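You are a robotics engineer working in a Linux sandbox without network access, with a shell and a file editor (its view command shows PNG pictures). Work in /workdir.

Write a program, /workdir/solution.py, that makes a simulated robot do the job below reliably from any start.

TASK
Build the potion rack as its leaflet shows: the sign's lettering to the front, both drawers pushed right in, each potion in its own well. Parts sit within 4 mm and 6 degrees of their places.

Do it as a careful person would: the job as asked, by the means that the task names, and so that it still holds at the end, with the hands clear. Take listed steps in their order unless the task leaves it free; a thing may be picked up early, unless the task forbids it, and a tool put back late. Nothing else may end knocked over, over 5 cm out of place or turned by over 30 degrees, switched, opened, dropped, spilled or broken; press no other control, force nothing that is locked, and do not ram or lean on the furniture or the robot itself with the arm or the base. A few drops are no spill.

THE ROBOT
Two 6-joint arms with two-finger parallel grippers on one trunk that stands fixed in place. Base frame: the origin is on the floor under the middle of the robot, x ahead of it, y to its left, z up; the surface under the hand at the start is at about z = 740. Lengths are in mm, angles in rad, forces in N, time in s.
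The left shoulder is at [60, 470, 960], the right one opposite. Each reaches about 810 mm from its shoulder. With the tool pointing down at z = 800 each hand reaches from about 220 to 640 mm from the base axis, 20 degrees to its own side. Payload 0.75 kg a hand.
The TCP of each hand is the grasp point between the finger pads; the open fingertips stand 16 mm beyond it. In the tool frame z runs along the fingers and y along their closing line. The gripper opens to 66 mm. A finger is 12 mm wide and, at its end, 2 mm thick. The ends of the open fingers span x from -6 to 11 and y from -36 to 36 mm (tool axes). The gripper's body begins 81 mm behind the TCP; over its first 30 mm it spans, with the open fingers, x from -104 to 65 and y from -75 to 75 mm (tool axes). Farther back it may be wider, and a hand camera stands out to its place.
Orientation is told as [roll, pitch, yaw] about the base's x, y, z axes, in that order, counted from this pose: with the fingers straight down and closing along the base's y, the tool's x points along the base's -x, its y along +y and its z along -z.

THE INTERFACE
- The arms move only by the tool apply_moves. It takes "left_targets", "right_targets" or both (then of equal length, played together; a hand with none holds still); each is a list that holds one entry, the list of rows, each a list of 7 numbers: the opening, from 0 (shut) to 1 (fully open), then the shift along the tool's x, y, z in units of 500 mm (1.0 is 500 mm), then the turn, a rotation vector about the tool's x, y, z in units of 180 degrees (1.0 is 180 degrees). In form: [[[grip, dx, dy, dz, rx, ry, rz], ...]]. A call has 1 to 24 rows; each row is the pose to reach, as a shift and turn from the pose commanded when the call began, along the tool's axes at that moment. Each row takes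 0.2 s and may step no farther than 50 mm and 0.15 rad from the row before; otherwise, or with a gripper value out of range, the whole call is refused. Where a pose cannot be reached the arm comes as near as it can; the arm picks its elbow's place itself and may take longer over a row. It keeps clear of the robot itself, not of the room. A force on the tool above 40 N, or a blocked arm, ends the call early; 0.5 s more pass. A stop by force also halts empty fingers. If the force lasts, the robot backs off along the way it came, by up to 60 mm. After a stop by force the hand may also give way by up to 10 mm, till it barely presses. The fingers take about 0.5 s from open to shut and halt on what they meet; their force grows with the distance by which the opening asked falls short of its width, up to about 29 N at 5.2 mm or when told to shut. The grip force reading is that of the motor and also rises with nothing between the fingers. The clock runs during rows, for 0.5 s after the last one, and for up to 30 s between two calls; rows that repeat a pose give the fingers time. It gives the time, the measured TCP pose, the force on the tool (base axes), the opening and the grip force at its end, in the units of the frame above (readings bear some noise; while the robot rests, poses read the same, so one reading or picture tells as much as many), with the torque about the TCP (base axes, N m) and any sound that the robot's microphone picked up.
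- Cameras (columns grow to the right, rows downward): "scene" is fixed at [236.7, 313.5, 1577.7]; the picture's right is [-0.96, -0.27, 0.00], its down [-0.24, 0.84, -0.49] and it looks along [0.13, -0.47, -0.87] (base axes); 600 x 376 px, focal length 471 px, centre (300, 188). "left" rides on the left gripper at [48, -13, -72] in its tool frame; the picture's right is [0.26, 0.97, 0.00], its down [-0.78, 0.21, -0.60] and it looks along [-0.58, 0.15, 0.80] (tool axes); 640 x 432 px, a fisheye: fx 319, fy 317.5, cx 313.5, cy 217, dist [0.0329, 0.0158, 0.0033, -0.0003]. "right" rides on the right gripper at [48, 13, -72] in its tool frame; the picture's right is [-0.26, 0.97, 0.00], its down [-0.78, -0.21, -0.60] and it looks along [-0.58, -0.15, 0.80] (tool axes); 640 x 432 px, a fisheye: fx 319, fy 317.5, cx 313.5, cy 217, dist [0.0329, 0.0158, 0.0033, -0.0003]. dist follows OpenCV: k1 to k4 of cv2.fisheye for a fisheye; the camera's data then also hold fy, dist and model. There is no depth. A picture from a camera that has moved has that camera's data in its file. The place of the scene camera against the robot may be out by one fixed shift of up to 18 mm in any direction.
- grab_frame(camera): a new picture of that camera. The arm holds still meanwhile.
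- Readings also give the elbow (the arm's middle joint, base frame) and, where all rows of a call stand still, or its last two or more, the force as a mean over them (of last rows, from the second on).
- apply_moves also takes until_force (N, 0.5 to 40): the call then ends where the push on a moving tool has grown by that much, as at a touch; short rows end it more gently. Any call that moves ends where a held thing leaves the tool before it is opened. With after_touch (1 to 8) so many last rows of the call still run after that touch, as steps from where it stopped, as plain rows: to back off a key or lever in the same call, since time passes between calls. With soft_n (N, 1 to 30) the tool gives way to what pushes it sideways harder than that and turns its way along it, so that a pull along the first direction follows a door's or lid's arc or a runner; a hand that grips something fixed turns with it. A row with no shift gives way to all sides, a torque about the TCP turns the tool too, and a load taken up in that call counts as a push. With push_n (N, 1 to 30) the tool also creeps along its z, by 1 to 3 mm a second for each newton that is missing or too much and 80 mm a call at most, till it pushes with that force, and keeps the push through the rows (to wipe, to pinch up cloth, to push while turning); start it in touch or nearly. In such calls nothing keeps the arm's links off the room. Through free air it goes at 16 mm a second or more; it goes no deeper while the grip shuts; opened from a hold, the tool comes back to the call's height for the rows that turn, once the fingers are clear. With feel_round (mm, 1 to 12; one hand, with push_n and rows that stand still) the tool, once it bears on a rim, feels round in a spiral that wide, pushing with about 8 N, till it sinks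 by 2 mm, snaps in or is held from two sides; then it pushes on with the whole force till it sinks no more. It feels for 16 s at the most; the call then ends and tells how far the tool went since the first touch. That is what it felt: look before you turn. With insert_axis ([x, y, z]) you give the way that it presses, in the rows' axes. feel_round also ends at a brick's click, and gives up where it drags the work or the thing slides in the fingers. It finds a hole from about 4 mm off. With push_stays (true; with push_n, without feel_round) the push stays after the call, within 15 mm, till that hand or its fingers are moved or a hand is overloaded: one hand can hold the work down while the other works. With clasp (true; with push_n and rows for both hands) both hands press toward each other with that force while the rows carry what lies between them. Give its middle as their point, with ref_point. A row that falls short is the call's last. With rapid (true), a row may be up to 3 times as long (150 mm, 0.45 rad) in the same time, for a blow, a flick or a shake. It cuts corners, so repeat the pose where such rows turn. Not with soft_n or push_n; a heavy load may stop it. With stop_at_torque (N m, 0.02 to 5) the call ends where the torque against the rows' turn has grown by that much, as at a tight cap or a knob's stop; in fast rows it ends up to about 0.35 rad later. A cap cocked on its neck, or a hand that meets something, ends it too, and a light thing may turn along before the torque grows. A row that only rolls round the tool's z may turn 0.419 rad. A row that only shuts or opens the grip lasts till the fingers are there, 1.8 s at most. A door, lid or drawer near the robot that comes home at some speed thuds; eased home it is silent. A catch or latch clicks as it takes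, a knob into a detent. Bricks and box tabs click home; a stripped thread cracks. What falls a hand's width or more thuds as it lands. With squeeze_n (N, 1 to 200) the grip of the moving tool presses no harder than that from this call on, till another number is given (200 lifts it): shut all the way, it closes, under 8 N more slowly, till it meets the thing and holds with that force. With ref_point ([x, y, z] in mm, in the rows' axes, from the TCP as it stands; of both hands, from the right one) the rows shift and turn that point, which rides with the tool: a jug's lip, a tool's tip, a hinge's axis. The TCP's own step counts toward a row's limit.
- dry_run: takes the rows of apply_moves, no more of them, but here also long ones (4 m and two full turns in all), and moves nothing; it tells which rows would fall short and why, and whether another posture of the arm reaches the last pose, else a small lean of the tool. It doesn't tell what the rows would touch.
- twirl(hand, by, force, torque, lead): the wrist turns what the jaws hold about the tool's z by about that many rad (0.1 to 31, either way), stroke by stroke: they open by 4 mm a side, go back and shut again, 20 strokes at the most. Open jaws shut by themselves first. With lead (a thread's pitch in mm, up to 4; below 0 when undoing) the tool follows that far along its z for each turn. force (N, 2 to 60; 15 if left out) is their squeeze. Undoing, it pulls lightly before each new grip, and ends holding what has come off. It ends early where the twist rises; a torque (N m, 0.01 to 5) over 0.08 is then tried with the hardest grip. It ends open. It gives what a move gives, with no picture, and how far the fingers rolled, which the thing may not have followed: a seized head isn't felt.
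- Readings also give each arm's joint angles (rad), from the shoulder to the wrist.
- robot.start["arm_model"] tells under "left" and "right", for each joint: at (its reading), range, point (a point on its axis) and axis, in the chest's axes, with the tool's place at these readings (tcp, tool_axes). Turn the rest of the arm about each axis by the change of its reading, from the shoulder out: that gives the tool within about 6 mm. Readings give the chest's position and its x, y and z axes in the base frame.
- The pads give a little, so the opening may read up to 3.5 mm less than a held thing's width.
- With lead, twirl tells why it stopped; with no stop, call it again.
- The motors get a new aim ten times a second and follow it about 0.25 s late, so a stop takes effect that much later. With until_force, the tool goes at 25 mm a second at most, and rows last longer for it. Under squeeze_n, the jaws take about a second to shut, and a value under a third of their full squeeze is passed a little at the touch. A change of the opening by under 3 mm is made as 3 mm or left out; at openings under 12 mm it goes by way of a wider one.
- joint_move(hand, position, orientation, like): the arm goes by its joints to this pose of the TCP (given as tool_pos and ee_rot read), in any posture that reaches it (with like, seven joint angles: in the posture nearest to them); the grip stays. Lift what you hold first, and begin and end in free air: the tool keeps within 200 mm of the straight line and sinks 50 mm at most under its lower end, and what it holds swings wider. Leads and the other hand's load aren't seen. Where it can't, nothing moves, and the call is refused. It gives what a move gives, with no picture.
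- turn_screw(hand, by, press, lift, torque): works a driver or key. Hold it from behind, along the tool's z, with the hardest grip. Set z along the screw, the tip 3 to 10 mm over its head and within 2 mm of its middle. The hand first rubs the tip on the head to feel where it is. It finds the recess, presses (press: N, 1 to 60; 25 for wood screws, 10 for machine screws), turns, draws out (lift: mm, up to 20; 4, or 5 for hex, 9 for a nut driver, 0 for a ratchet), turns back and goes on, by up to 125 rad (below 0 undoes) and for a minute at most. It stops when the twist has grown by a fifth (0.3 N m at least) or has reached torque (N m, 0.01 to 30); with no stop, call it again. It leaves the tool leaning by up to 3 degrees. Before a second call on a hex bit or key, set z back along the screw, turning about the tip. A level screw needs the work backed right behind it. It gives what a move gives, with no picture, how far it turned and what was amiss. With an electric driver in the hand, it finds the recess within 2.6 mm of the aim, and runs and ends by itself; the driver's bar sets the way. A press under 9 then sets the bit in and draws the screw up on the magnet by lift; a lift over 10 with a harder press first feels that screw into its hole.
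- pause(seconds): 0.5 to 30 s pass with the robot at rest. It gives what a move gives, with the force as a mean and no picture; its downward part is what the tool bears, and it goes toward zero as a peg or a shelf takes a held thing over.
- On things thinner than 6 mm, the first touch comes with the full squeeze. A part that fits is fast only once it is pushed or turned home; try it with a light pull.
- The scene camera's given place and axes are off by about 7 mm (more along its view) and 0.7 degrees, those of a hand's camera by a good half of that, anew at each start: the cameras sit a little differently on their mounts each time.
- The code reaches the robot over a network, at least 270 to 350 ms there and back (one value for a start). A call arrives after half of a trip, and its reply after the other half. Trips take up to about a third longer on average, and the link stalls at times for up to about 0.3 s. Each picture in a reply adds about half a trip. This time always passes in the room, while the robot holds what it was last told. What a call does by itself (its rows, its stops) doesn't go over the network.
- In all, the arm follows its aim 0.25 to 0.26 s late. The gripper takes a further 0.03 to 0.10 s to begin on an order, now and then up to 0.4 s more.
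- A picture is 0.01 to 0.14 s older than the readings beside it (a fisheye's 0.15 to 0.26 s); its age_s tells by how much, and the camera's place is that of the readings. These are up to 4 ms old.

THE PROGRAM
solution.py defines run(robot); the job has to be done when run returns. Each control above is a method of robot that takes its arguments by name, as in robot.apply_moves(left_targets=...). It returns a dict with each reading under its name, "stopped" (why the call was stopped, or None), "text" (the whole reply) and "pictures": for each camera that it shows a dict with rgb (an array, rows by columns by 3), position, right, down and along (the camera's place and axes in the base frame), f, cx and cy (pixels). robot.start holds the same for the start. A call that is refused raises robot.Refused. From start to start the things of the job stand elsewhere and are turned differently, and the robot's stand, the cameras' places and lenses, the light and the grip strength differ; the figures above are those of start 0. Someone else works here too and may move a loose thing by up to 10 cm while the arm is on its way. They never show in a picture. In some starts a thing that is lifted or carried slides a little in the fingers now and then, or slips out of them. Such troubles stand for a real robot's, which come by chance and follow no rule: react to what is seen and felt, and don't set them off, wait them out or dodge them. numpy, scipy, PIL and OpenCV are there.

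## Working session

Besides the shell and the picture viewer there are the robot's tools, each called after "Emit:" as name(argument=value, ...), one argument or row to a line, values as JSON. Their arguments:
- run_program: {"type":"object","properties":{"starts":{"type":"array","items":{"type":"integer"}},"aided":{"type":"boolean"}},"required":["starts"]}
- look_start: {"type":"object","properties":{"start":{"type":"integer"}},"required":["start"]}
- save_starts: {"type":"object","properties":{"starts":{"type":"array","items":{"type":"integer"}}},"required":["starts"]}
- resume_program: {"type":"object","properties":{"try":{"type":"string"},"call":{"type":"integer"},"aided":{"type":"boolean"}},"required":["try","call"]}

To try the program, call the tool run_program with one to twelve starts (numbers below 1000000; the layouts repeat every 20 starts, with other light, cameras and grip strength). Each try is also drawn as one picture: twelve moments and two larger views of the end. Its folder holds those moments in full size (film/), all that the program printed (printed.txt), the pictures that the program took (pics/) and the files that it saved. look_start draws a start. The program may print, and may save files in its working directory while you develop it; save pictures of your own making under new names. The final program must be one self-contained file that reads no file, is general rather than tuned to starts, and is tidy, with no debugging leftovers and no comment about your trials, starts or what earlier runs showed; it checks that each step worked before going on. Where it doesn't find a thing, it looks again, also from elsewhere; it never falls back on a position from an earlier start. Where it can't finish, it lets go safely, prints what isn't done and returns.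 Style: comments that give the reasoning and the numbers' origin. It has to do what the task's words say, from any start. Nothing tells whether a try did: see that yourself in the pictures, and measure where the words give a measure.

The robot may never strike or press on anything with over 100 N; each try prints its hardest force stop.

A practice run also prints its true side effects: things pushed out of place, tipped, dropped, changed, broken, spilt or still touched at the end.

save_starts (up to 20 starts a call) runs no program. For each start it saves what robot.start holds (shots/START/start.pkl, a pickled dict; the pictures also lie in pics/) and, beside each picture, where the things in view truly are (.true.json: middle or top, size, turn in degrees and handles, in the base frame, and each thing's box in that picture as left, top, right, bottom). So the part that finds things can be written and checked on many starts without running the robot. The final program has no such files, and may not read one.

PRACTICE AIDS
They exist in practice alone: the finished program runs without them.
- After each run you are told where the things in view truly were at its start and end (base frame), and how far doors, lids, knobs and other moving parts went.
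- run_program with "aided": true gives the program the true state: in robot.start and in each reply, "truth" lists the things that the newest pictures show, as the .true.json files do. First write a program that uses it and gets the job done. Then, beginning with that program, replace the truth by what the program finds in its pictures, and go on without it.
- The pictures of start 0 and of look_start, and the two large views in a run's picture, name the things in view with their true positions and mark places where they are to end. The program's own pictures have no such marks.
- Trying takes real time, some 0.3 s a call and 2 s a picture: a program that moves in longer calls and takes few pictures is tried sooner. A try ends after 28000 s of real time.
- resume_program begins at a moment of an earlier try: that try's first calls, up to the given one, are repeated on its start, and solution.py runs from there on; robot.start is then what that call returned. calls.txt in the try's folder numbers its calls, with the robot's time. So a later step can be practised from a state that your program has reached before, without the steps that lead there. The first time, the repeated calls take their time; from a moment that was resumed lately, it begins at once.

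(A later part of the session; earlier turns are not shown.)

Emit:
run_program(
  starts=[200,201,202,203,205,206,207,209,210,217],
  aided=true,
)

```text
start 200: the program ran to its end; ended at 1813 s after 921 calls; force stops 0; side effects: none; picture: runs/029_start200/film.png
truly, at the start (base frame, mm): stepped side middle [518.0, 126.0, 831.0], turned 0.0 degrees; bottle tread middle [378.0, 95.0, 756.0], turned -90.0 degrees; herb drawer middle [422.0, -301.0, 766.0], turned -80.0 degrees; stepped side middle [458.0, 114.0, 831.0], turned -180.0 degrees; bottle tread middle [277.0, 18.0, 756.0], turned -89.0 degrees; herb drawer middle [422.0, -398.0, 766.0], turned -105.0 degrees; drawer divider middle [488.0, 18.0, 773.0], turned -90.0 degrees; potions sign middle [521.0, -352.0, 769.0], turned -90.0 degrees; red potion middle [328.0, -377.0, 774.0], turned -90.0 degrees; yellow potion middle [320.0, -258.0, 774.0], turned 61.0 degrees; blue potion middle [299.0, -449.0, 774.0], turned -69.0 degrees; green potion middle [289.0, -310.0, 774.0], turned -13.0 degrees; potion rack plinth middle [428.0, -130.0, 764.0], turned -90.0 degrees; potion rack board middle [403.0, -130.0, 750.0], turned -90.0 degrees; potion rack leaflet middle [720.0, -145.0, 873.0], turned -96.0 degrees; tea towel middle [548.0, -603.0, 760.0], its own corners [[542.0, -735.0, 741.0], [608.0, -621.0, 742.0], [491.0, -498.0, 741.0], [521.0, -687.0, 759.0]], 23% lying open
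truly, at the end (base frame, mm): stepped side middle [434.0, -64.0, 837.0], turned -90.0 degrees; bottle tread middle [443.0, -130.0, 854.0], turned -90.0 degrees; herb drawer middle [408.0, -98.0, 786.0], turned -90.0 degrees; stepped side middle [434.0, -196.0, 837.0], turned -90.0 degrees; bottle tread middle [398.0, -130.0, 812.0], turned -90.0 degrees; herb drawer middle [408.0, -163.0, 786.0], turned -90.0 degrees; drawer divider middle [415.0, -130.0, 780.0], turned -90.0 degrees; potions sign middle [478.0, -130.0, 919.0], turned -90.0 degrees; red potion middle [260.0, -387.0, 760.0], turned 131.0 degrees; yellow potion middle [299.0, -296.0, 760.0], turned -41.0 degrees; blue potion middle [443.0, -103.0, 877.0], turned 123.0 degrees; green potion middle [443.0, -158.0, 877.0], turned 173.0 degrees; potion rack board middle [403.0, -130.0, 750.0], turned -90.0 degrees; potion rack plinth middle [428.0, -130.0, 764.0], turned -90.0 degrees; tea towel middle [548.0, -603.0, 760.0], its own corners [[542.0, -735.0, 741.0], [608.0, -621.0, 742.0], [491.0, -498.0, 741.0], [521.0, -687.0, 759.0]], 23% lying open
[92] the fingers missed the side
[142]     seating right side -> False [-12.5  -0.3  29.3  -0.6  10.3   0.1]
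[144] the side has slid in the fingers
[493] the green potion has slid in the fingers
[566] the right arm stopped short: stopped in row 22 (right hand): the held thing left the tool; the commanded pose is now the measured one
[567] the red potion has slipped out
[597] the yellow potion isn't where it was
[613] the yellow potion isn't where it was
[621] the yellow potion isn't where it was
[649] the yellow potion isn't where it was
[671] the yellow potion isn't where it was
[692] the yellow potion isn't where it was
[705] the yellow potion isn't where it was
[719] the yellow potion isn't where it was
[740] the yellow potion isn't where it was
[753] the yellow potion isn't where it was
[773] the yellow potion isn't where it was
[796] the yellow potion isn't where it was
[824] the yellow potion isn't where it was
[844] the yellow potion isn't where it was
[858] the yellow potion isn't where it was
[878]     seating yellow potion -> False [ 3.8 -1.6 24.4 -5.4 -5.3  0.1]
[882] the yellow potion has slid in the fingers
[893] the yellow potion has slid in the fingers
[901] the yellow potion isn't where it was
[914] the yellow potion has slid in the fingers
[914] giving up: too many tries
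[917] the right arm stopped short: out of reach
[921] no free path for the right arm
[921] not in place: red potion, yellow potion
[921] real 1389 s

start 201: the program ran to its end; ended at 1246 s after 674 calls; force stops 0; side effects: none; picture: runs/029_start201/film.png
truly, at the start (base frame, mm): stepped side middle [568.0, 176.0, 831.0], turned 0.0 degrees; bottle tread middle [428.0, 145.0, 756.0], turned -90.0 degrees; herb drawer middle [472.0, -251.0, 766.0], turned -80.0 degrees; stepped side middle [508.0, 164.0, 831.0], turned -180.0 degrees; bottle tread middle [342.0, 14.0, 756.0], turned 81.0 degrees; herb drawer middle [461.0, -358.0, 766.0], turned -31.0 degrees; drawer divider middle [538.0, 68.0, 773.0], turned -90.0 degrees; potions sign middle [571.0, -302.0, 769.0], turned -90.0 degrees; red potion middle [378.0, -327.0, 774.0], turned -90.0 degrees; yellow potion middle [378.0, -215.0, 774.0], turned -90.0 degrees; blue potion middle [340.0, -399.0, 774.0], turned -157.0 degrees; green potion middle [356.0, -261.0, 774.0], turned 135.0 degrees; potion rack plinth middle [478.0, -80.0, 764.0], turned -90.0 degrees; potion rack board middle [453.0, -80.0, 750.0], turned -90.0 degrees
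truly, at the end (base frame, mm): stepped side middle [483.0, -146.0, 837.0], turned -90.0 degrees; bottle tread middle [491.0, -80.0, 854.0], turned -90.0 degrees; herb drawer middle [457.0, -113.0, 786.0], turned -90.0 degrees; stepped side middle [482.0, -14.0, 837.0], turned -90.0 degrees; bottle tread middle [447.0, -81.0, 812.0], turned -90.0 degrees; herb drawer middle [456.0, -48.0, 786.0], turned -90.0 degrees; drawer divider middle [464.0, -80.0, 780.0], turned 90.0 degrees; potions sign middle [526.0, -80.0, 919.0], turned -90.0 degrees; red potion middle [447.0, -53.0, 835.0], turned 72.0 degrees; yellow potion middle [447.0, -109.0, 835.0], turned 128.0 degrees; blue potion middle [491.0, -52.0, 877.0], turned 36.0 degrees; green potion middle [491.0, -108.0, 877.0], turned 21.0 degrees; tea towel middle [598.0, -553.0, 760.0], its own corners [[591.0, -686.0, 741.0], [657.0, -571.0, 742.0], [541.0, -448.0, 741.0], [570.0, -638.0, 759.0]], 23% lying open
[206]     seating lower tread -> False [-2.5 -2.  27.4  4.7 -2.   0.3]
[208] the tread has slid in the fingers
[585]     seating yellow potion -> False [ 0.3 -1.4 24.4 -0.2 -1.8  0. ]
[587] the yellow potion has slid in the fingers
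[674] the rack is built
[674] real 990 s

start 202: the program ran to its end; ended at 1303 s after 670 calls; force stops 0; side effects: none; picture: runs/029_start202/film.png
truly, at the start (base frame, mm): stepped side middle [568.0, 126.0, 831.0], turned 0.0 degrees; bottle tread middle [428.0, 95.0, 756.0], turned -90.0 degrees; herb drawer middle [472.0, -301.0, 766.0], turned -80.0 degrees; stepped side middle [508.0, 114.0, 831.0], turned -180.0 degrees; bottle tread middle [351.0, 36.0, 756.0], turned 93.0 degrees; herb drawer middle [472.0, -398.0, 766.0], turned -105.0 degrees; drawer divider middle [538.0, 18.0, 773.0], turned -90.0 degrees; potions sign middle [571.0, -352.0, 769.0], turned -90.0 degrees; red potion middle [378.0, -377.0, 774.0], turned -90.0 degrees; yellow potion middle [378.0, -265.0, 774.0], turned -90.0 degrees; blue potion middle [340.0, -444.0, 774.0], turned -166.0 degrees; green potion middle [353.0, -321.0, 774.0], turned -90.0 degrees; potion rack plinth middle [478.0, -130.0, 764.0], turned -90.0 degrees; potion rack board middle [453.0, -130.0, 750.0], turned -90.0 degrees
truly, at the end (base frame, mm): stepped side middle [484.0, -65.0, 837.0], turned -90.0 degrees; bottle tread middle [493.0, -131.0, 854.0], turned -90.0 degrees; herb drawer middle [457.0, -99.0, 786.0], turned -90.0 degrees; stepped side middle [484.0, -197.0, 837.0], turned -90.0 degrees; bottle tread middle [449.0, -131.0, 812.0], turned 90.0 degrees; herb drawer middle [458.0, -164.0, 786.0], turned -90.0 degrees; drawer divider middle [465.0, -131.0, 780.0], turned -90.0 degrees; potions sign middle [528.0, -130.0, 919.0], turned -90.0 degrees; red potion middle [449.0, -103.0, 835.0], turned 75.0 degrees; yellow potion middle [449.0, -158.0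, 835.0], turned -11.0 degrees; blue potion middle [493.0, -102.0, 877.0], turned -18.0 degrees; green potion middle [493.0, -158.0, 877.0], turned 16.0 degrees; tea towel middle [598.0, -603.0, 760.0], its own corners [[591.0, -736.0, 741.0], [657.0, -621.0, 742.0], [541.0, -498.0, 741.0], [570.0, -688.0, 759.0]], 23% lying open
[510] the yellow potion isn't where it was
[535]     seating yellow potion -> False [  9.   -3.9  24.9  -4.2 -12.    1.5]
[537] the yellow potion isn't where it was
[567] the yellow potion isn't where it was
[578] the yellow potion isn't where it was
[588] the yellow potion isn't where it was
[670] the rack is built
[670] real 1023 s

start 203: the program ran to its end; ended at 1017 s after 558 calls; force stops 0; side effects: none; picture: runs/029_start203/film.png
truly, at the start (base frame, mm): stepped side middle [568.0, 276.0, 831.0], turned 0.0 degrees; bottle tread middle [443.0, 280.0, 756.0], turned -75.0 degrees; herb drawer middle [472.0, -151.0, 766.0], turned -80.0 degrees; stepped side middle [508.0, 264.0, 831.0], turned -180.0 degrees; bottle tread middle [305.0, 161.0, 756.0], turned -84.0 degrees; herb drawer middle [472.0, -248.0, 766.0], turned -105.0 degrees; drawer divider middle [538.0, 168.0, 773.0], turned -90.0 degrees; potions sign middle [571.0, -202.0, 769.0], turned -90.0 degrees; red potion middle [378.0, -227.0, 774.0], turned -90.0 degrees; yellow potion middle [378.0, -115.0, 774.0], turned -90.0 degrees; blue potion middle [365.0, -299.0, 774.0], turned 29.0 degrees; green potion middle [353.0, -171.0, 774.0], turned -90.0 degrees; potion rack plinth middle [478.0, 20.0, 764.0], turned -90.0 degrees; potion rack board middle [453.0, 20.0, 750.0], turned -90.0 degrees; potion rack leaflet middle [761.0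, 105.0, 873.0], turned -94.0 degrees
truly, at the end (base frame, mm): stepped side middle [488.0, -40.0, 837.0], turned -90.0 degrees; bottle tread middle [454.0, 27.0, 812.0], turned 90.0 degrees; herb drawer middle [462.0, 59.0, 786.0], turned -90.0 degrees; stepped side middle [489.0, 92.0, 837.0], turned -90.0 degrees; bottle tread middle [498.0, 26.0, 854.0], turned 90.0 degrees; herb drawer middle [462.0, -6.0, 786.0], turned -90.0 degrees; drawer divider middle [469.0, 26.0, 780.0], turned -90.0 degrees; potions sign middle [532.0, 26.0, 919.0], turned -90.0 degrees; red potion middle [454.0, 55.0, 835.0], turned -36.0 degrees; yellow potion middle [454.0, -2.0, 835.0], turned -24.0 degrees; blue potion middle [498.0, 53.0, 877.0], turned -66.0 degrees; green potion middle [497.0, -3.0, 877.0], turned -43.0 degrees; tea towel middle [598.0, -453.0, 760.0], its own corners [[591.0, -586.0, 741.0], [657.0, -471.0, 742.0], [541.0, -348.0, 741.0], [570.0, -538.0, 759.0]], 23% lying open
[199] the left arm stopped short: stopped in row 7 (left hand): the held thing left the tool; the commanded pose is now the measured one
[200] the tread has slipped out
[558] the rack is built
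[558] real 817 s

start 205: the program ran to its end; ended at 990 s after 535 calls; force stops 0; side effects: none; picture: runs/029_start205/film.png
truly, at the start (base frame, mm): stepped side middle [568.0, 276.0, 831.0], turned 0.0 degrees; bottle tread middle [450.0, 245.0, 756.0], turned -94.0 degrees; herb drawer middle [472.0, -151.0, 766.0], turned -80.0 degrees; stepped side middle [508.0, 264.0, 831.0], turned -180.0 degrees; bottle tread middle [324.0, 213.0, 756.0], turned -71.0 degrees; herb drawer middle [472.0, -248.0, 766.0], turned -105.0 degrees; drawer divider middle [538.0, 168.0, 773.0], turned -90.0 degrees; potions sign middle [571.0, -202.0, 769.0], turned -90.0 degrees; red potion middle [378.0, -227.0, 774.0], turned -90.0 degrees; yellow potion middle [378.0, -115.0, 774.0], turned -90.0 degrees; blue potion middle [353.0, -283.0, 774.0], turned -90.0 degrees; green potion middle [353.0, -171.0, 774.0], turned -90.0 degrees; potion rack plinth middle [478.0, 20.0, 764.0], turned -90.0 degrees; potion rack board middle [453.0, 20.0, 750.0], turned -90.0 degrees
truly, at the end (base frame, mm): stepped side middle [485.0, -46.0, 837.0], turned -90.0 degrees; bottle tread middle [493.0, 20.0, 854.0], turned -90.0 degrees; herb drawer middle [459.0, 52.0, 786.0], turned -90.0 degrees; stepped side middle [485.0, 86.0, 837.0], turned -90.0 degrees; bottle tread middle [450.0, 20.0, 812.0], turned 90.0 degrees; herb drawer middle [459.0, -12.0, 786.0], turned -90.0 degrees; drawer divider middle [466.0, 20.0, 780.0], turned -90.0 degrees; potions sign middle [528.0, 20.0, 919.0], turned -90.0 degrees; red potion middle [450.0, 49.0, 835.0], turned -37.0 degrees; yellow potion middle [450.0, -8.0, 835.0], turned 136.0 degrees; blue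 potion middle [494.0, 48.0, 877.0], turned 161.0 degrees; green potion middle [493.0, -8.0, 877.0], turned -61.0 degrees; tea towel middle [598.0, -453.0, 760.0], its own corners [[591.0, -586.0, 741.0], [657.0, -471.0, 742.0], [541.0, -348.0, 741.0], [570.0, -538.0, 759.0]], 23% lying open
[147] the left arm stopped short: stopped in row 5 (left hand): the held thing left the tool; the commanded pose is now the measured one
[148] the tread has slipped out
[430] the green potion has slid in the fingers
[535] the rack is built
[535] real 809 s

start 206: the program ran to its end; ended at 1062 s after 540 calls; force stops 0; side effects: none; picture: runs/029_start206/film.png
truly, at the start (base frame, mm): stepped side middle [618.0, 276.0, 831.0], turned 0.0 degrees; bottle tread middle [478.0, 245.0, 756.0], turned -90.0 degrees; herb drawer middle [522.0, -151.0, 766.0], turned -80.0 degrees; stepped side middle [558.0, 264.0, 831.0], turned -180.0 degrees; bottle tread middle [397.0, 217.0, 756.0], turned 98.0 degrees; herb drawer middle [522.0, -248.0, 766.0], turned -105.0 degrees; drawer divider middle [588.0, 168.0, 773.0], turned -90.0 degrees; potions sign middle [621.0, -202.0, 769.0], turned -90.0 degrees; red potion middle [428.0, -227.0, 774.0], turned -90.0 degrees; yellow potion middle [411.0, -115.0, 774.0], turned 18.0 degrees; blue potion middle [418.0, -268.0, 774.0], turned -179.0 degrees; green potion middle [403.0, -171.0, 774.0], turned -90.0 degrees; potion rack board middle [503.0, 20.0, 750.0], turned -90.0 degrees; potion rack plinth middle [528.0, 20.0, 764.0], turned -90.0 degrees
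truly, at the end (base frame, mm): stepped side middle [534.0, -46.0, 837.0], turned -90.0 degrees; bottle tread middle [499.0, 21.0, 812.0], turned -90.0 degrees; herb drawer middle [508.0, -12.0, 786.0], turned -90.0 degrees; stepped side middle [534.0, 86.0, 837.0], turned -90.0 degrees; bottle tread middle [543.0, 20.0, 854.0], turned -90.0 degrees; herb drawer middle [508.0, 53.0, 786.0], turned -90.0 degrees; drawer divider middle [516.0, 20.0, 780.0], turned -90.0 degrees; potions sign middle [578.0, 20.0, 919.0], turned -90.0 degrees; red potion middle [500.0, 49.0, 835.0], turned -13.0 degrees; yellow potion middle [499.0, -7.0, 835.0], turned 41.0 degrees; blue potion middle [543.0, 48.0, 877.0], turned 106.0 degrees; green potion middle [543.0, -8.0, 877.0], turned -95.0 degrees; tea towel middle [648.0, -453.0, 760.0], its own corners [[641.0, -586.0, 741.0], [707.0, -471.0, 742.0], [591.0, -348.0, 741.0], [620.0, -538.0, 759.0]], 23% lying open
[162] the left arm stopped short: stopped in row 6 (left hand): the held thing left the tool; the commanded pose is now the measured one
[163] the tread has slipped out
[540] the rack is built
[540] real 840 s

start 207: the program ran to its end; ended at 1926 s after 1082 calls; force stops 0; side effects: none; picture: runs/029_start207/film.png
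truly, at the start (base frame, mm): stepped side middle [518.0, 276.0, 831.0], turned 0.0 degrees; bottle tread middle [378.0, 245.0, 756.0], turned -90.0 degrees; herb drawer middle [422.0, -151.0, 766.0], turned -80.0 degrees; stepped side middle [458.0, 264.0, 831.0], turned -180.0 degrees; bottle tread middle [300.0, 245.0, 756.0], turned -90.0 degrees; herb drawer middle [422.0, -248.0, 766.0], turned -105.0 degrees; drawer divider middle [488.0, 168.0, 773.0], turned -90.0 degrees; potions sign middle [521.0, -202.0, 769.0], turned -90.0 degrees; red potion middle [328.0, -227.0, 774.0], turned -90.0 degrees; yellow potion middle [328.0, -115.0, 774.0], turned -90.0 degrees; blue potion middle [303.0, -283.0, 774.0], turned -90.0 degrees; green potion middle [303.0, -171.0, 774.0], turned -90.0 degrees; potion rack plinth middle [428.0, 20.0, 764.0], turned -90.0 degrees; potion rack board middle [403.0, 20.0, 750.0], turned -90.0 degrees; potion rack leaflet middle [687.0, -77.0, 873.0], turned -84.0 degrees
truly, at the end (base frame, mm): stepped side middle [436.0, -47.0, 837.0], turned -90.0 degrees; bottle tread middle [290.0, -20.0, 764.0], turned -91.0 degrees; herb drawer middle [427.0, -159.0, 766.0], turned -74.0 degrees; stepped side middle [357.0, -78.0, 777.0], turned 10.0 degrees; bottle tread middle [352.0, 169.0, 756.0], turned -180.0 degrees; herb drawer middle [424.0, -249.0, 766.0], turned -105.0 degrees; drawer divider middle [418.0, -11.0, 773.0], turned 87.0 degrees; potions sign middle [524.0, -203.0, 769.0], turned -90.0 degrees; red potion middle [331.0, -228.0, 774.0], turned -90.0 degrees; yellow potion middle [292.0, -155.0, 760.0], turned -71.0 degrees; blue potion middle [306.0, -284.0, 774.0], turned -90.0 degrees; green potion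 middle [306.0, -172.0, 774.0], turned -90.0 degrees; tea towel middle [548.0, -453.0, 760.0], its own corners [[541.0, -585.0, 741.0], [608.0, -471.0, 742.0], [491.0, -348.0, 741.0], [521.0, -537.0, 759.0]], 23% lying open
   3.7 -12.6  -1. ]
[315] the divider has slid in the fingers
[336]     seating divider -> False [  5.7  -3.7  29.3   3.5 -12.7  -0. ]
[356]     seating divider -> False [-2.8  2.2 29.6 -4.6 -8.3 -0.6]
[358] the divider has slid in the fingers
[375]     seating divider -> False [-0.4 -1.3 27.6  3.5  2.1 -0.3]
[377] the divider isn't where it was
[439] things have moved, so the grasp of the divider has to be planned anew
[442] things have moved, so the grasp of the divider has to be planned anew
[514]     seating lower tread -> False [ 0.8 -4.5 26.5 -0.4 -6.4  0. ]
[538]     seating lower tread -> False [-1.   3.4 25.8 -6.5 -6.4  0.4]
[540] the tread has slid in the fingers
[568]     seating lower tread -> False [ 1.3 -5.6 24.9  3.8 -6.  -0.9]
[594]     seating lower tread -> False [ 0.2  2.9 26.7  2.2 -6.3 -0.8]
[596] the tread has slid in the fingers
[622]     seating lower tread -> False [ 1.1 -7.4 27.4  0.6 -6.2 -0.3]
[647]     seating lower tread -> False [-2.3  2.3 27.5  1.3 -6.3 -0.4]
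[669]     seating lower tread -> False [ 1.4 -6.9 27.5  0.5 -5.9 -0.1]
[696]     seating lower tread -> False [ 1.9  1.3 27.   2.3 -6.2 -0.6]
[696] the lower tread didn't go in
[722]     seating lower tread -> False [ 1.7 -5.9 27.7  3.9 -6.2 -0.7]
[724] the tread has slid in the fingers
[783]     seating lower tread -> False [ 1.8 -4.7 24.   0.1 -6.   0.2]
[807]     seating lower tread -> False [ 0.4  2.1 25.  -8.1 -6.1  0.1]
[809] the tread has slid in the fingers
[816] the tread has slid in the fingers
[848]     seating lower tread -> False [ -4.8   2.4  25.7 -17.5  -0.6  -0.6]
[850] the tread has slid in the fingers
[907]     seating lower tread -> False [ -5.9   1.8  24.3 -12.6  -1.7  -0.6]
[909] the tread has slid in the fingers
[950]     seating lower tread -> False [-3.1  3.2 25.9 -4.2 -1.9  0.1]
[952] the tread has slid in the fingers
[972]     seating lower tread -> False [-3.   2.1 27.4 -5.6 -1.2 -0.7]
[974] the tread has slid in the fingers
[995]     seating lower tread -> False [-2.9  2.3 26.4 -5.4 -2.  -0.4]
[997] the tread has slid in the fingers
[1018]     seating lower tread -> False [ -3.8   0.1  25.8 -13.6  -1.3   0.3]
[1020] the tread has slid in the fingers
[1065]     seating lower tread -> False [-1.8  3.7 26.3 -7.4 -1.8 -0.7]
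[1067] the tread has slid in the fingers
[1080] giving up: too many tries
[1082] not in place: lower tread, upper tread, sign, left drawer, right drawer, blue potion, green potion, red potion, yellow potion
[1082] real 1466 s

start 209: the program ran to its end; ended at 1200 s after 621 calls; force stops 0; side effects: none; picture: runs/029_start209/film.png
truly, at the start (base frame, mm): stepped side middle [568.0, 326.0, 831.0], turned 0.0 degrees; bottle tread middle [422.0, 339.0, 756.0], turned 101.0 degrees; herb drawer middle [468.0, -84.0, 766.0], turned 97.0 degrees; stepped side middle [508.0, 314.0, 831.0], turned -180.0 degrees; bottle tread middle [324.0, 251.0, 756.0], turned 79.0 degrees; herb drawer middle [472.0, -198.0, 766.0], turned -105.0 degrees; drawer divider middle [538.0, 218.0, 773.0], turned -90.0 degrees; potions sign middle [571.0, -152.0, 769.0], turned -90.0 degrees; red potion middle [378.0, -177.0, 774.0], turned -90.0 degrees; yellow potion middle [392.0, -80.0, 774.0], turned -134.0 degrees; blue potion middle [353.0, -233.0, 774.0], turned -90.0 degrees; green potion middle [353.0, -121.0, 774.0], turned -90.0 degrees; potion rack plinth middle [478.0, 70.0, 764.0], turned -90.0 degrees; potion rack board middle [453.0, 70.0, 750.0], turned -90.0 degrees; potion rack leaflet middle [728.0, 136.0, 873.0], turned -87.0 degrees
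truly, at the end (base frame, mm): stepped side middle [484.0, 137.0, 837.0], turned -90.0 degrees; bottle tread middle [449.0, 71.0, 812.0], turned -90.0 degrees; herb drawer middle [458.0, 104.0, 786.0], turned -90.0 degrees; stepped side middle [484.0, 5.0, 837.0], turned -90.0 degrees; bottle tread middle [493.0, 72.0, 854.0], turned -90.0 degrees; herb drawer middle [458.0, 39.0, 786.0], turned -90.0 degrees; drawer divider middle [465.0, 71.0, 780.0], turned -90.0 degrees; potions sign middle [528.0, 71.0, 919.0], turned -90.0 degrees; red potion middle [449.0, 100.0, 835.0], turned -169.0 degrees; yellow potion middle [449.0, 43.0, 835.0], turned -108.0 degrees; blue potion middle [492.0, 100.0, 877.0], turned 175.0 degrees; green potion middle [492.0, 44.0, 877.0], turned -87.0 degrees; tea towel middle [598.0, -403.0, 760.0], its own corners [[591.0, -536.0, 741.0], [657.0, -421.0, 742.0], [541.0, -298.0, 741.0], [570.0, -488.0, 759.0]], 23% lying open
[251] the drawer isn't where it was
[432] the green potion has slid in the fingers
[621] the rack is built
[621] real 944 s

start 210: the program ran to its end; ended at 2012 s after 670 calls; force stops 0; side effects: none; picture: runs/029_start210/film.png
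truly, at the start (base frame, mm): stepped side middle [568.0, 176.0, 831.0], turned 0.0 degrees; bottle tread middle [432.0, 170.0, 756.0], turned 83.0 degrees; herb drawer middle [472.0, -251.0, 766.0], turned -80.0 degrees; stepped side middle [508.0, 164.0, 831.0], turned -180.0 degrees; bottle tread middle [318.0, 74.0, 756.0], turned 88.0 degrees; herb drawer middle [472.0, -348.0, 766.0], turned -105.0 degrees; drawer divider middle [538.0, 68.0, 773.0], turned -90.0 degrees; potions sign middle [571.0, -302.0, 769.0], turned -90.0 degrees; red potion middle [391.0, -321.0, 774.0], turned 156.0 degrees; yellow potion middle [378.0, -215.0, 774.0], turned -90.0 degrees; blue potion middle [367.0, -390.0, 774.0], turned -157.0 degrees; green potion middle [353.0, -271.0, 774.0], turned -90.0 degrees; potion rack plinth middle [478.0, -80.0, 764.0], turned -90.0 degrees; potion rack board middle [453.0, -80.0, 750.0], turned -90.0 degrees
truly, at the end (base frame, mm): stepped side middle [613.0, -141.0, 837.0], turned -98.0 degrees; bottle tread middle [631.0, -77.0, 854.0], turned 82.0 degrees; herb drawer middle [601.0, -38.0, 786.0], turned -98.0 degrees; stepped side middle [632.0, -10.0, 837.0], turned -98.0 degrees; bottle tread middle [588.0, -70.0, 812.0], turned 82.0 degrees; herb drawer middle [504.0, 22.0, 769.0], turned -99.0 degrees; drawer divider middle [604.0, -73.0, 780.0], turned 82.0 degrees; potions sign middle [666.0, -82.0, 919.0], turned -98.0 degrees; red potion middle [487.0, -299.0, 774.0], turned 147.0 degrees; yellow potion middle [489.0, -193.0, 774.0], turned -99.0 degrees; blue potion middle [452.0, -363.0, 774.0], turned -166.0 degrees; green potion middle [457.0, -244.0, 774.0], turned -99.0 degrees; tea towel middle [598.0,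 -553.0, 760.0], its own corners [[591.0, -686.0, 741.0], [657.0, -571.0, 742.0], [541.0, -448.0, 741.0], [570.0, -638.0, 759.0]], 23% lying open
[200]     seating lower tread -> False [-3.2 -1.8 24.7  4.9 -2.3  0.6]
[202] the tread has slid in the fingers
[421] the drawer isn't where it was
[428] the drawer isn't where it was
[436] the drawer isn't where it was
[443] things have moved, so the grasp of the drawer has to be planned anew
[464] things have moved, so the grasp of the drawer has to be planned anew
[484] things have moved, so the grasp of the drawer has to be planned anew
[528]     seating left drawer -> False [-84.4  -8.8  11.9   0.1   0.9   7.8]
[545]     seating left drawer -> False [-87.  -12.3  18.   -1.2   2.2   8.3]
[589] the drawer isn't where it was
[618] can't find the drawer
[648] can't find the drawer and the drawer
[669] giving up: there is no way to bring the left drawer to its place
[670] not in place: left drawer, right drawer, blue potion, green potion, red potion, yellow potion
[670] real 1811 s

start 217: the program ran to its end; ended at 1087 s after 536 calls; force stops 0; side effects: none; picture: runs/029_start217/film.png
truly, at the start (base frame, mm): stepped side middle [518.0, 226.0, 831.0], turned 0.0 degrees; bottle tread middle [378.0, 195.0, 756.0], turned -90.0 degrees; herb drawer middle [422.0, -201.0, 766.0], turned -80.0 degrees; stepped side middle [458.0, 214.0, 831.0], turned -180.0 degrees; bottle tread middle [300.0, 195.0, 756.0], turned -90.0 degrees; herb drawer middle [410.0, -319.0, 766.0], turned 37.0 degrees; drawer divider middle [488.0, 118.0, 773.0], turned -90.0 degrees; potions sign middle [521.0, -252.0, 769.0], turned -90.0 degrees; red potion middle [328.0, -277.0, 774.0], turned -90.0 degrees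; yellow potion middle [328.0, -165.0, 774.0], turned -90.0 degrees; blue potion middle [307.0, -348.0, 774.0], turned 12.0 degrees; green potion middle [303.0, -221.0, 774.0], turned -90.0 degrees; potion rack plinth middle [428.0, -30.0, 764.0], turned -90.0 degrees; potion rack board middle [403.0, -30.0, 750.0], turned -90.0 degrees
truly, at the end (base frame, mm): stepped side middle [435.0, -95.0, 837.0], turned -90.0 degrees; bottle tread middle [401.0, -29.0, 812.0], turned 90.0 degrees; herb drawer middle [409.0, -61.0, 786.0], turned -90.0 degrees; stepped side middle [435.0, 37.0, 837.0], turned -90.0 degrees; bottle tread middle [445.0, -29.0, 854.0], turned 90.0 degrees; herb drawer middle [409.0, 4.0, 786.0], turned -90.0 degrees; drawer divider middle [416.0, -29.0, 780.0], turned -90.0 degrees; potions sign middle [479.0, -29.0, 919.0], turned -90.0 degrees; red potion middle [401.0, -1.0, 835.0], turned 61.0 degrees; yellow potion middle [401.0, -58.0, 835.0], turned -3.0 degrees; blue potion middle [445.0, -1.0, 877.0], turned -115.0 degrees; green potion middle [445.0, -57.0, 877.0], turned 14.0 degrees; tea towel middle [548.0, -503.0, 760.0], its own corners [[541.0, -636.0, 741.0], [607.0, -521.0, 742.0], [491.0, -398.0, 741.0], [521.0, -588.0, 759.0]], 23% lying open
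[249] the right arm stopped short: stopped in row 6 (right hand): the held thing left the tool; the commanded pose is now the measured one
[250] the drawer has slipped out
[536] the rack is built
[536] real 894 s
```

```bash
cd /workdir; grep -v "lean[0-9]" runs/029_start210/log.txt | awk '/checkpoint 3[4-9][0-9]/{f=1} f' | cut -c1-220 | head -80
```

```text
== checkpoint 368
[368] push_drawer left drawer
   look370 r marks=41,0.94 hand[-0.4  0.9 -0.6  0.2 -0.1 -0.2] drawer=73,0.78 at[-53.2  32.5  19.6  -0.2  -0.1  -0.4] err[-0.2 -0.5 -0.4]
   look380 r marks=81,0.73 hand[-0.5 -0.4  0.3  0.  -0.1  0.1] drawer=28,0.64 at[-21.3  33.7  23.2   0.4   0.8   2.8] err[-1.1  1.5  3.2]
== checkpoint 380
   sits left drawer False [-1.8  0.7  3.2  0.4  0.8  2.8]
[380] pick_up drawer R 0.5 p[-19  0 21] z[ -0 -0 -10] cam[10 -3 -0] str436
   look382 r marks=82,1.00 hand[ 0.8  0.6 -0.1  0.3 -0.2 -0.4] drawer=125,0.94 at[  -4.8 -269.3   -0.3   -0.1   -0.   -14.7] err[ 2.3 -1.3 -0.3]
   look384 r marks=62,1.00 hand[-0.2 -0.3  0.1  0.  -0.  -0.1] drawer=123,0.97 at[  -4.7 -269.2   -0.3    0.1   -0.1  -14.7] err[ 2.3 -1.2 -0.3]
   look388 r marks=67,1.00 hand[ 0.1 -0.2 -0.1  0.  -0.   0. ] drawer=131,0.98 w=55.7 slid[0.3 0.2] at[  -6.1 -268.7   32.     0.5    0.3  -14.7] err[ 2.  -0.9  0. ]
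[388] seat left drawer R 1.2 p[-19  0 21] z[ 0 -0 -10] cam[10 -0 0] str589 pivot[42.5 28.5  0. ] entry[-68.   -2.2   2.5   0.    0.   -6. ]
   look391 r marks=5,1.00 hand[-0.7  0.8 -0.8  0.1 -0.1 -0.1] drawer=132,0.98 w=55.7 slid[0.5 1.5] at[-111.5   33.    19.8   -0.3   -1.2   -6. ] err[ 0.2 -0.9 -0.2]
   look393 r marks=7,1.00 hand[-0.4 -0.4  0.1 -0.   0.  -0. ] drawer=131,0.98 w=55.7 slid[0.6 2.3] at[-105.4   36.3   20.5   -0.7   -0.    -6.2] err[-0.4 -0.5 -0.5]
    sweep (array([0., 1., 0.]), 2.5, np.float64(5.0)) [-66.7  -0.4   5.2  -0.1   0.1  -5.5]
   look403 r marks=34,0.04 hand[-0.6  1.3  0.9 -0.4 -0.1  0. ] drawer=124,0.87 w=55.7 slid[0.8 3.2] at[-82.8  39.1  23.2  -0.6  -0.8  -6. ] err[20.7  0.7 -0.8] tread:15,0.00
   look411 r marks=56,0.20 hand[ 1.2 -3.8 -4.9  0.7  0.4  0.1] drawer=107,0.85 w=55.7 slid[0.8 3.2] at[-61.4  39.1  29.    1.2  -0.3   0.3] err[42.6  4.9  4. ] yellow potion:24,0.00 tread:36,0.30
    seating left drawer -> True [-42.    6.7   9.7   1.3  -0.1   0.4]
   look415 r marks=148,0.06 hand[  1.5  -2.1 -10.6   0.7   0.6  -0.5] drawer=82,0.95 at[-59.5  33.   25.5   0.2 -19.8  -2.8] err[-45.4   2.4   4.5] yellow potion:74,0.00 green potion:17,0.00 tread:77,0.10 tread:17,0.00 D
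== checkpoint 415
[415] find_missing ['yellow potion']
   look417 r marks=834,0.89 hand[31.  14.4  2.6  0.5 -0.  -2.7] drawer:65,0.02 DOUBT:drawer
   look419 r marks=922,0.94 hand[19.5 22.5 -6.7 -0.8  0.1 -2.7] drawer:63,0.02 DOUBT:drawer
   seek yellow potion (True, 170) True [-102.9 -135.7    0.6   -0.6   -2.1  -10.9] err[-0.7  0.3  0.5] 2s
   sits left drawer False [-2.6  0.8  3.   0.9  0.2  2.8]
[419] pick_up drawer R 0.4 p[-19  0 21] z[ 6 -0 -8] cam[-8 1 -6] str498
   look421 r marks=648,0.92 hand[ 32.6  -8.3 -23.6  -1.2   0.2  -2.1] drawer=60,0.00 at[-59.7  32.1  25.6   0.2 -19.7  -2.7] err[-45.7   1.5   4.6] drawer:20,0.41 DOUBT:drawer
[421] !! the drawer isn't where it was
== checkpoint 421
[421] find_missing ['drawer']
   look423 r marks=889,0.88 hand[38.1 -5.4  1.7  0.5  0.8 -2.6] divider:16,0.43
   look425 r marks=578,0.35 hand[-5.2 42.4  0.  -1.  -0.  -2.8] drawer:23,0.17 side:35,0.17 side:67,0.06 divider:26,0.00 sign:48,0.41 tread:132,0.31 tread:114,0.36
   seek drawer (True, 170) True [  94.   -26.7   33.8 -123.6 -130.8    0. ] err[110.4 -65.6 -20.2] 4s
   sits left drawer False [-1.7  0.8  2.6  0.5 -0.2  1.9]
[425] push_drawer left drawer
   look428 r marks=82,0.10 hand[ 6.5 -3.  -6.8  0.9  0.3  0.6] drawer=43,0.00 at[-21.2  33.9  22.6   0.6  -0.2   2. ] err[-1.5  0.8  2.6] tread:34,0.24 DOUBT:drawer
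[428] !! the drawer isn't where it was
== checkpoint 428
[428] find_missing ['drawer']
   look431 r marks=828,0.88 hand[ 34.3 -14.9  -1.3   0.9   1.1  -2.4] divider:18,0.27 drawer:43,0.44
   look433 r marks=713,0.84 hand[17.6 30.7 -5.5 -0.8  0.4 -2.4]
   seek drawer (True, 170) True [-110.2   16.3    8.4    0.6  -19.     3.4] err[ 0.2  1.  -1.5] 3s
[433] pick_up drawer R 0.5 p[-19  0 21] z[ 3 0 -9] cam[9 0 3] str471
   look436 r marks=46,0.09 hand[ 0.6 -0.5  0.8 -0.4  0.2 -0.4] drawer=102,0.11 at[-109.5   16.1    8.4    0.7  -18.9    2.2] err[ 1.   0.7 -1.5] green potion:26,0.00 yellow potion:51,0.00 DOUBT:green potion DOUBT:yellow 
[436] !! the drawer isn't where it was
== checkpoint 436
[436] find_missing ['green potion', 'yellow potion', 'drawer']
   look439 r marks=764,0.87 hand[28.  14.   0.7  0.7  0.4 -2.4] drawer:28,0.23 DOUBT:drawer
   look441 r marks=880,0.90 hand[22.5 13.  -5.  -0.7  0.9 -2.3] drawer:40,0.12 DOUBT:drawer
   seek green potion (True, 170) True [-128.1 -191.3   -0.2    0.6   -1.2 -148. ] err[-1.2  1.  -0.3] 2s
   seek yellow potion (True, 170) True [-103.4 -135.4    0.5    0.6   -1.3   -9.2] err[-1.   0.1  0.5] 2s
   seek drawer (True, 170) True [-110.1   17.9    7.8    1.3  -18.8    3.6] err[ 0.5  2.4 -2.1] 6s
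[441] pick_up drawer R 0.8 p[-19  0 21] z[ 6 0 -8] cam[-8 -0 -6] str449
   look443 r marks=663,0.95 hand[ 31.8  -5.5 -22.3  -1.    0.4  -2.2] drawer=153,0.91 at[-108.7   16.2    9.2    0.7  -19.5    3.1] err[ 1.6  0.8 -0.7] DOUBT:drawer
[443] !! things have moved, so the grasp of the drawer has to be planned anew
== checkpoint 443
[444] find_missing ['drawer']
   look446 r marks=572,0.84 hand[ 28.8 -18.   -1.9   1.2   1.2  -2.4] side:33,0.12
   look448 r marks=664,0.93 hand[18.6 23.7  0.5 -1.   1.4 -2.3]
   seek drawer (True, 170) False  3s
   look451 l marks=692,0.82 hand[-32.8 -11.  -26.4   1.2   1.   -2. ] side:47,0.17
   seek drawer (True, 170) False  7s
   look454 l marks=413,0.93 hand[ 38.2 -29.4  -7.4  -0.3   0.6  -2.4]
   seek drawer (True, 1000) False  16s
   look457 r marks=277,0.92 hand[24.6  4.7 -3.6  0.2  0.5 -2.3]
   seek drawer (True, 1000) False  11s
   look459 r marks=439,0.93 hand[ 26.3 -14.4   8.3   1.9   0.8  -2. ]
   seek drawer (True, 1000) False  22s
   look461 r marks=205,0.99 hand[18.   7.3  2.1 -0.3  2.3 -1.9]
   seek drawer (True, 1000) True [ 73.2  -0.7  28.  -70.4  67.7 -67.6] err[108.1 -38.8  -9. ] 14s
[461] pick_up drawer R 0.4 p[-19  0 21] z[ 3 0 -9] cam[-9 -0 -3] str475
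   look464 r marks=645,0.90 hand[ 35.6  -5.1 -14.3  -0.5   1.   -2.5] drawer=150,0.89 at[-110.1   15.8   10.     0.5  -19.1    3.2] err[0.3 0.5 0.1] drawer:50,0.17 DOUBT:drawer
[464] !! things have moved, so the grasp of the drawer has to be planned anew
== checkpoint 464
[464] find_missing ['drawer']
   look466 r marks=601,0.87 hand[ 17.1 -24.4  -2.6   2.    1.   -1.7]
   look468 r marks=725,0.90 hand[17.4 24.   0.3 -1.   1.5 -2.2]
   seek drawer (True, 170) False  4s
   look471 l marks=690,0.86 hand[36.5 10.3 -0.5 -0.1 -1.  -2. ]
   seek drawer (True, 170) False  5s
   look473 l marks=427,0.94 hand[ 31.4 -29.1  -8.3  -0.1   1.   -1.7]
```

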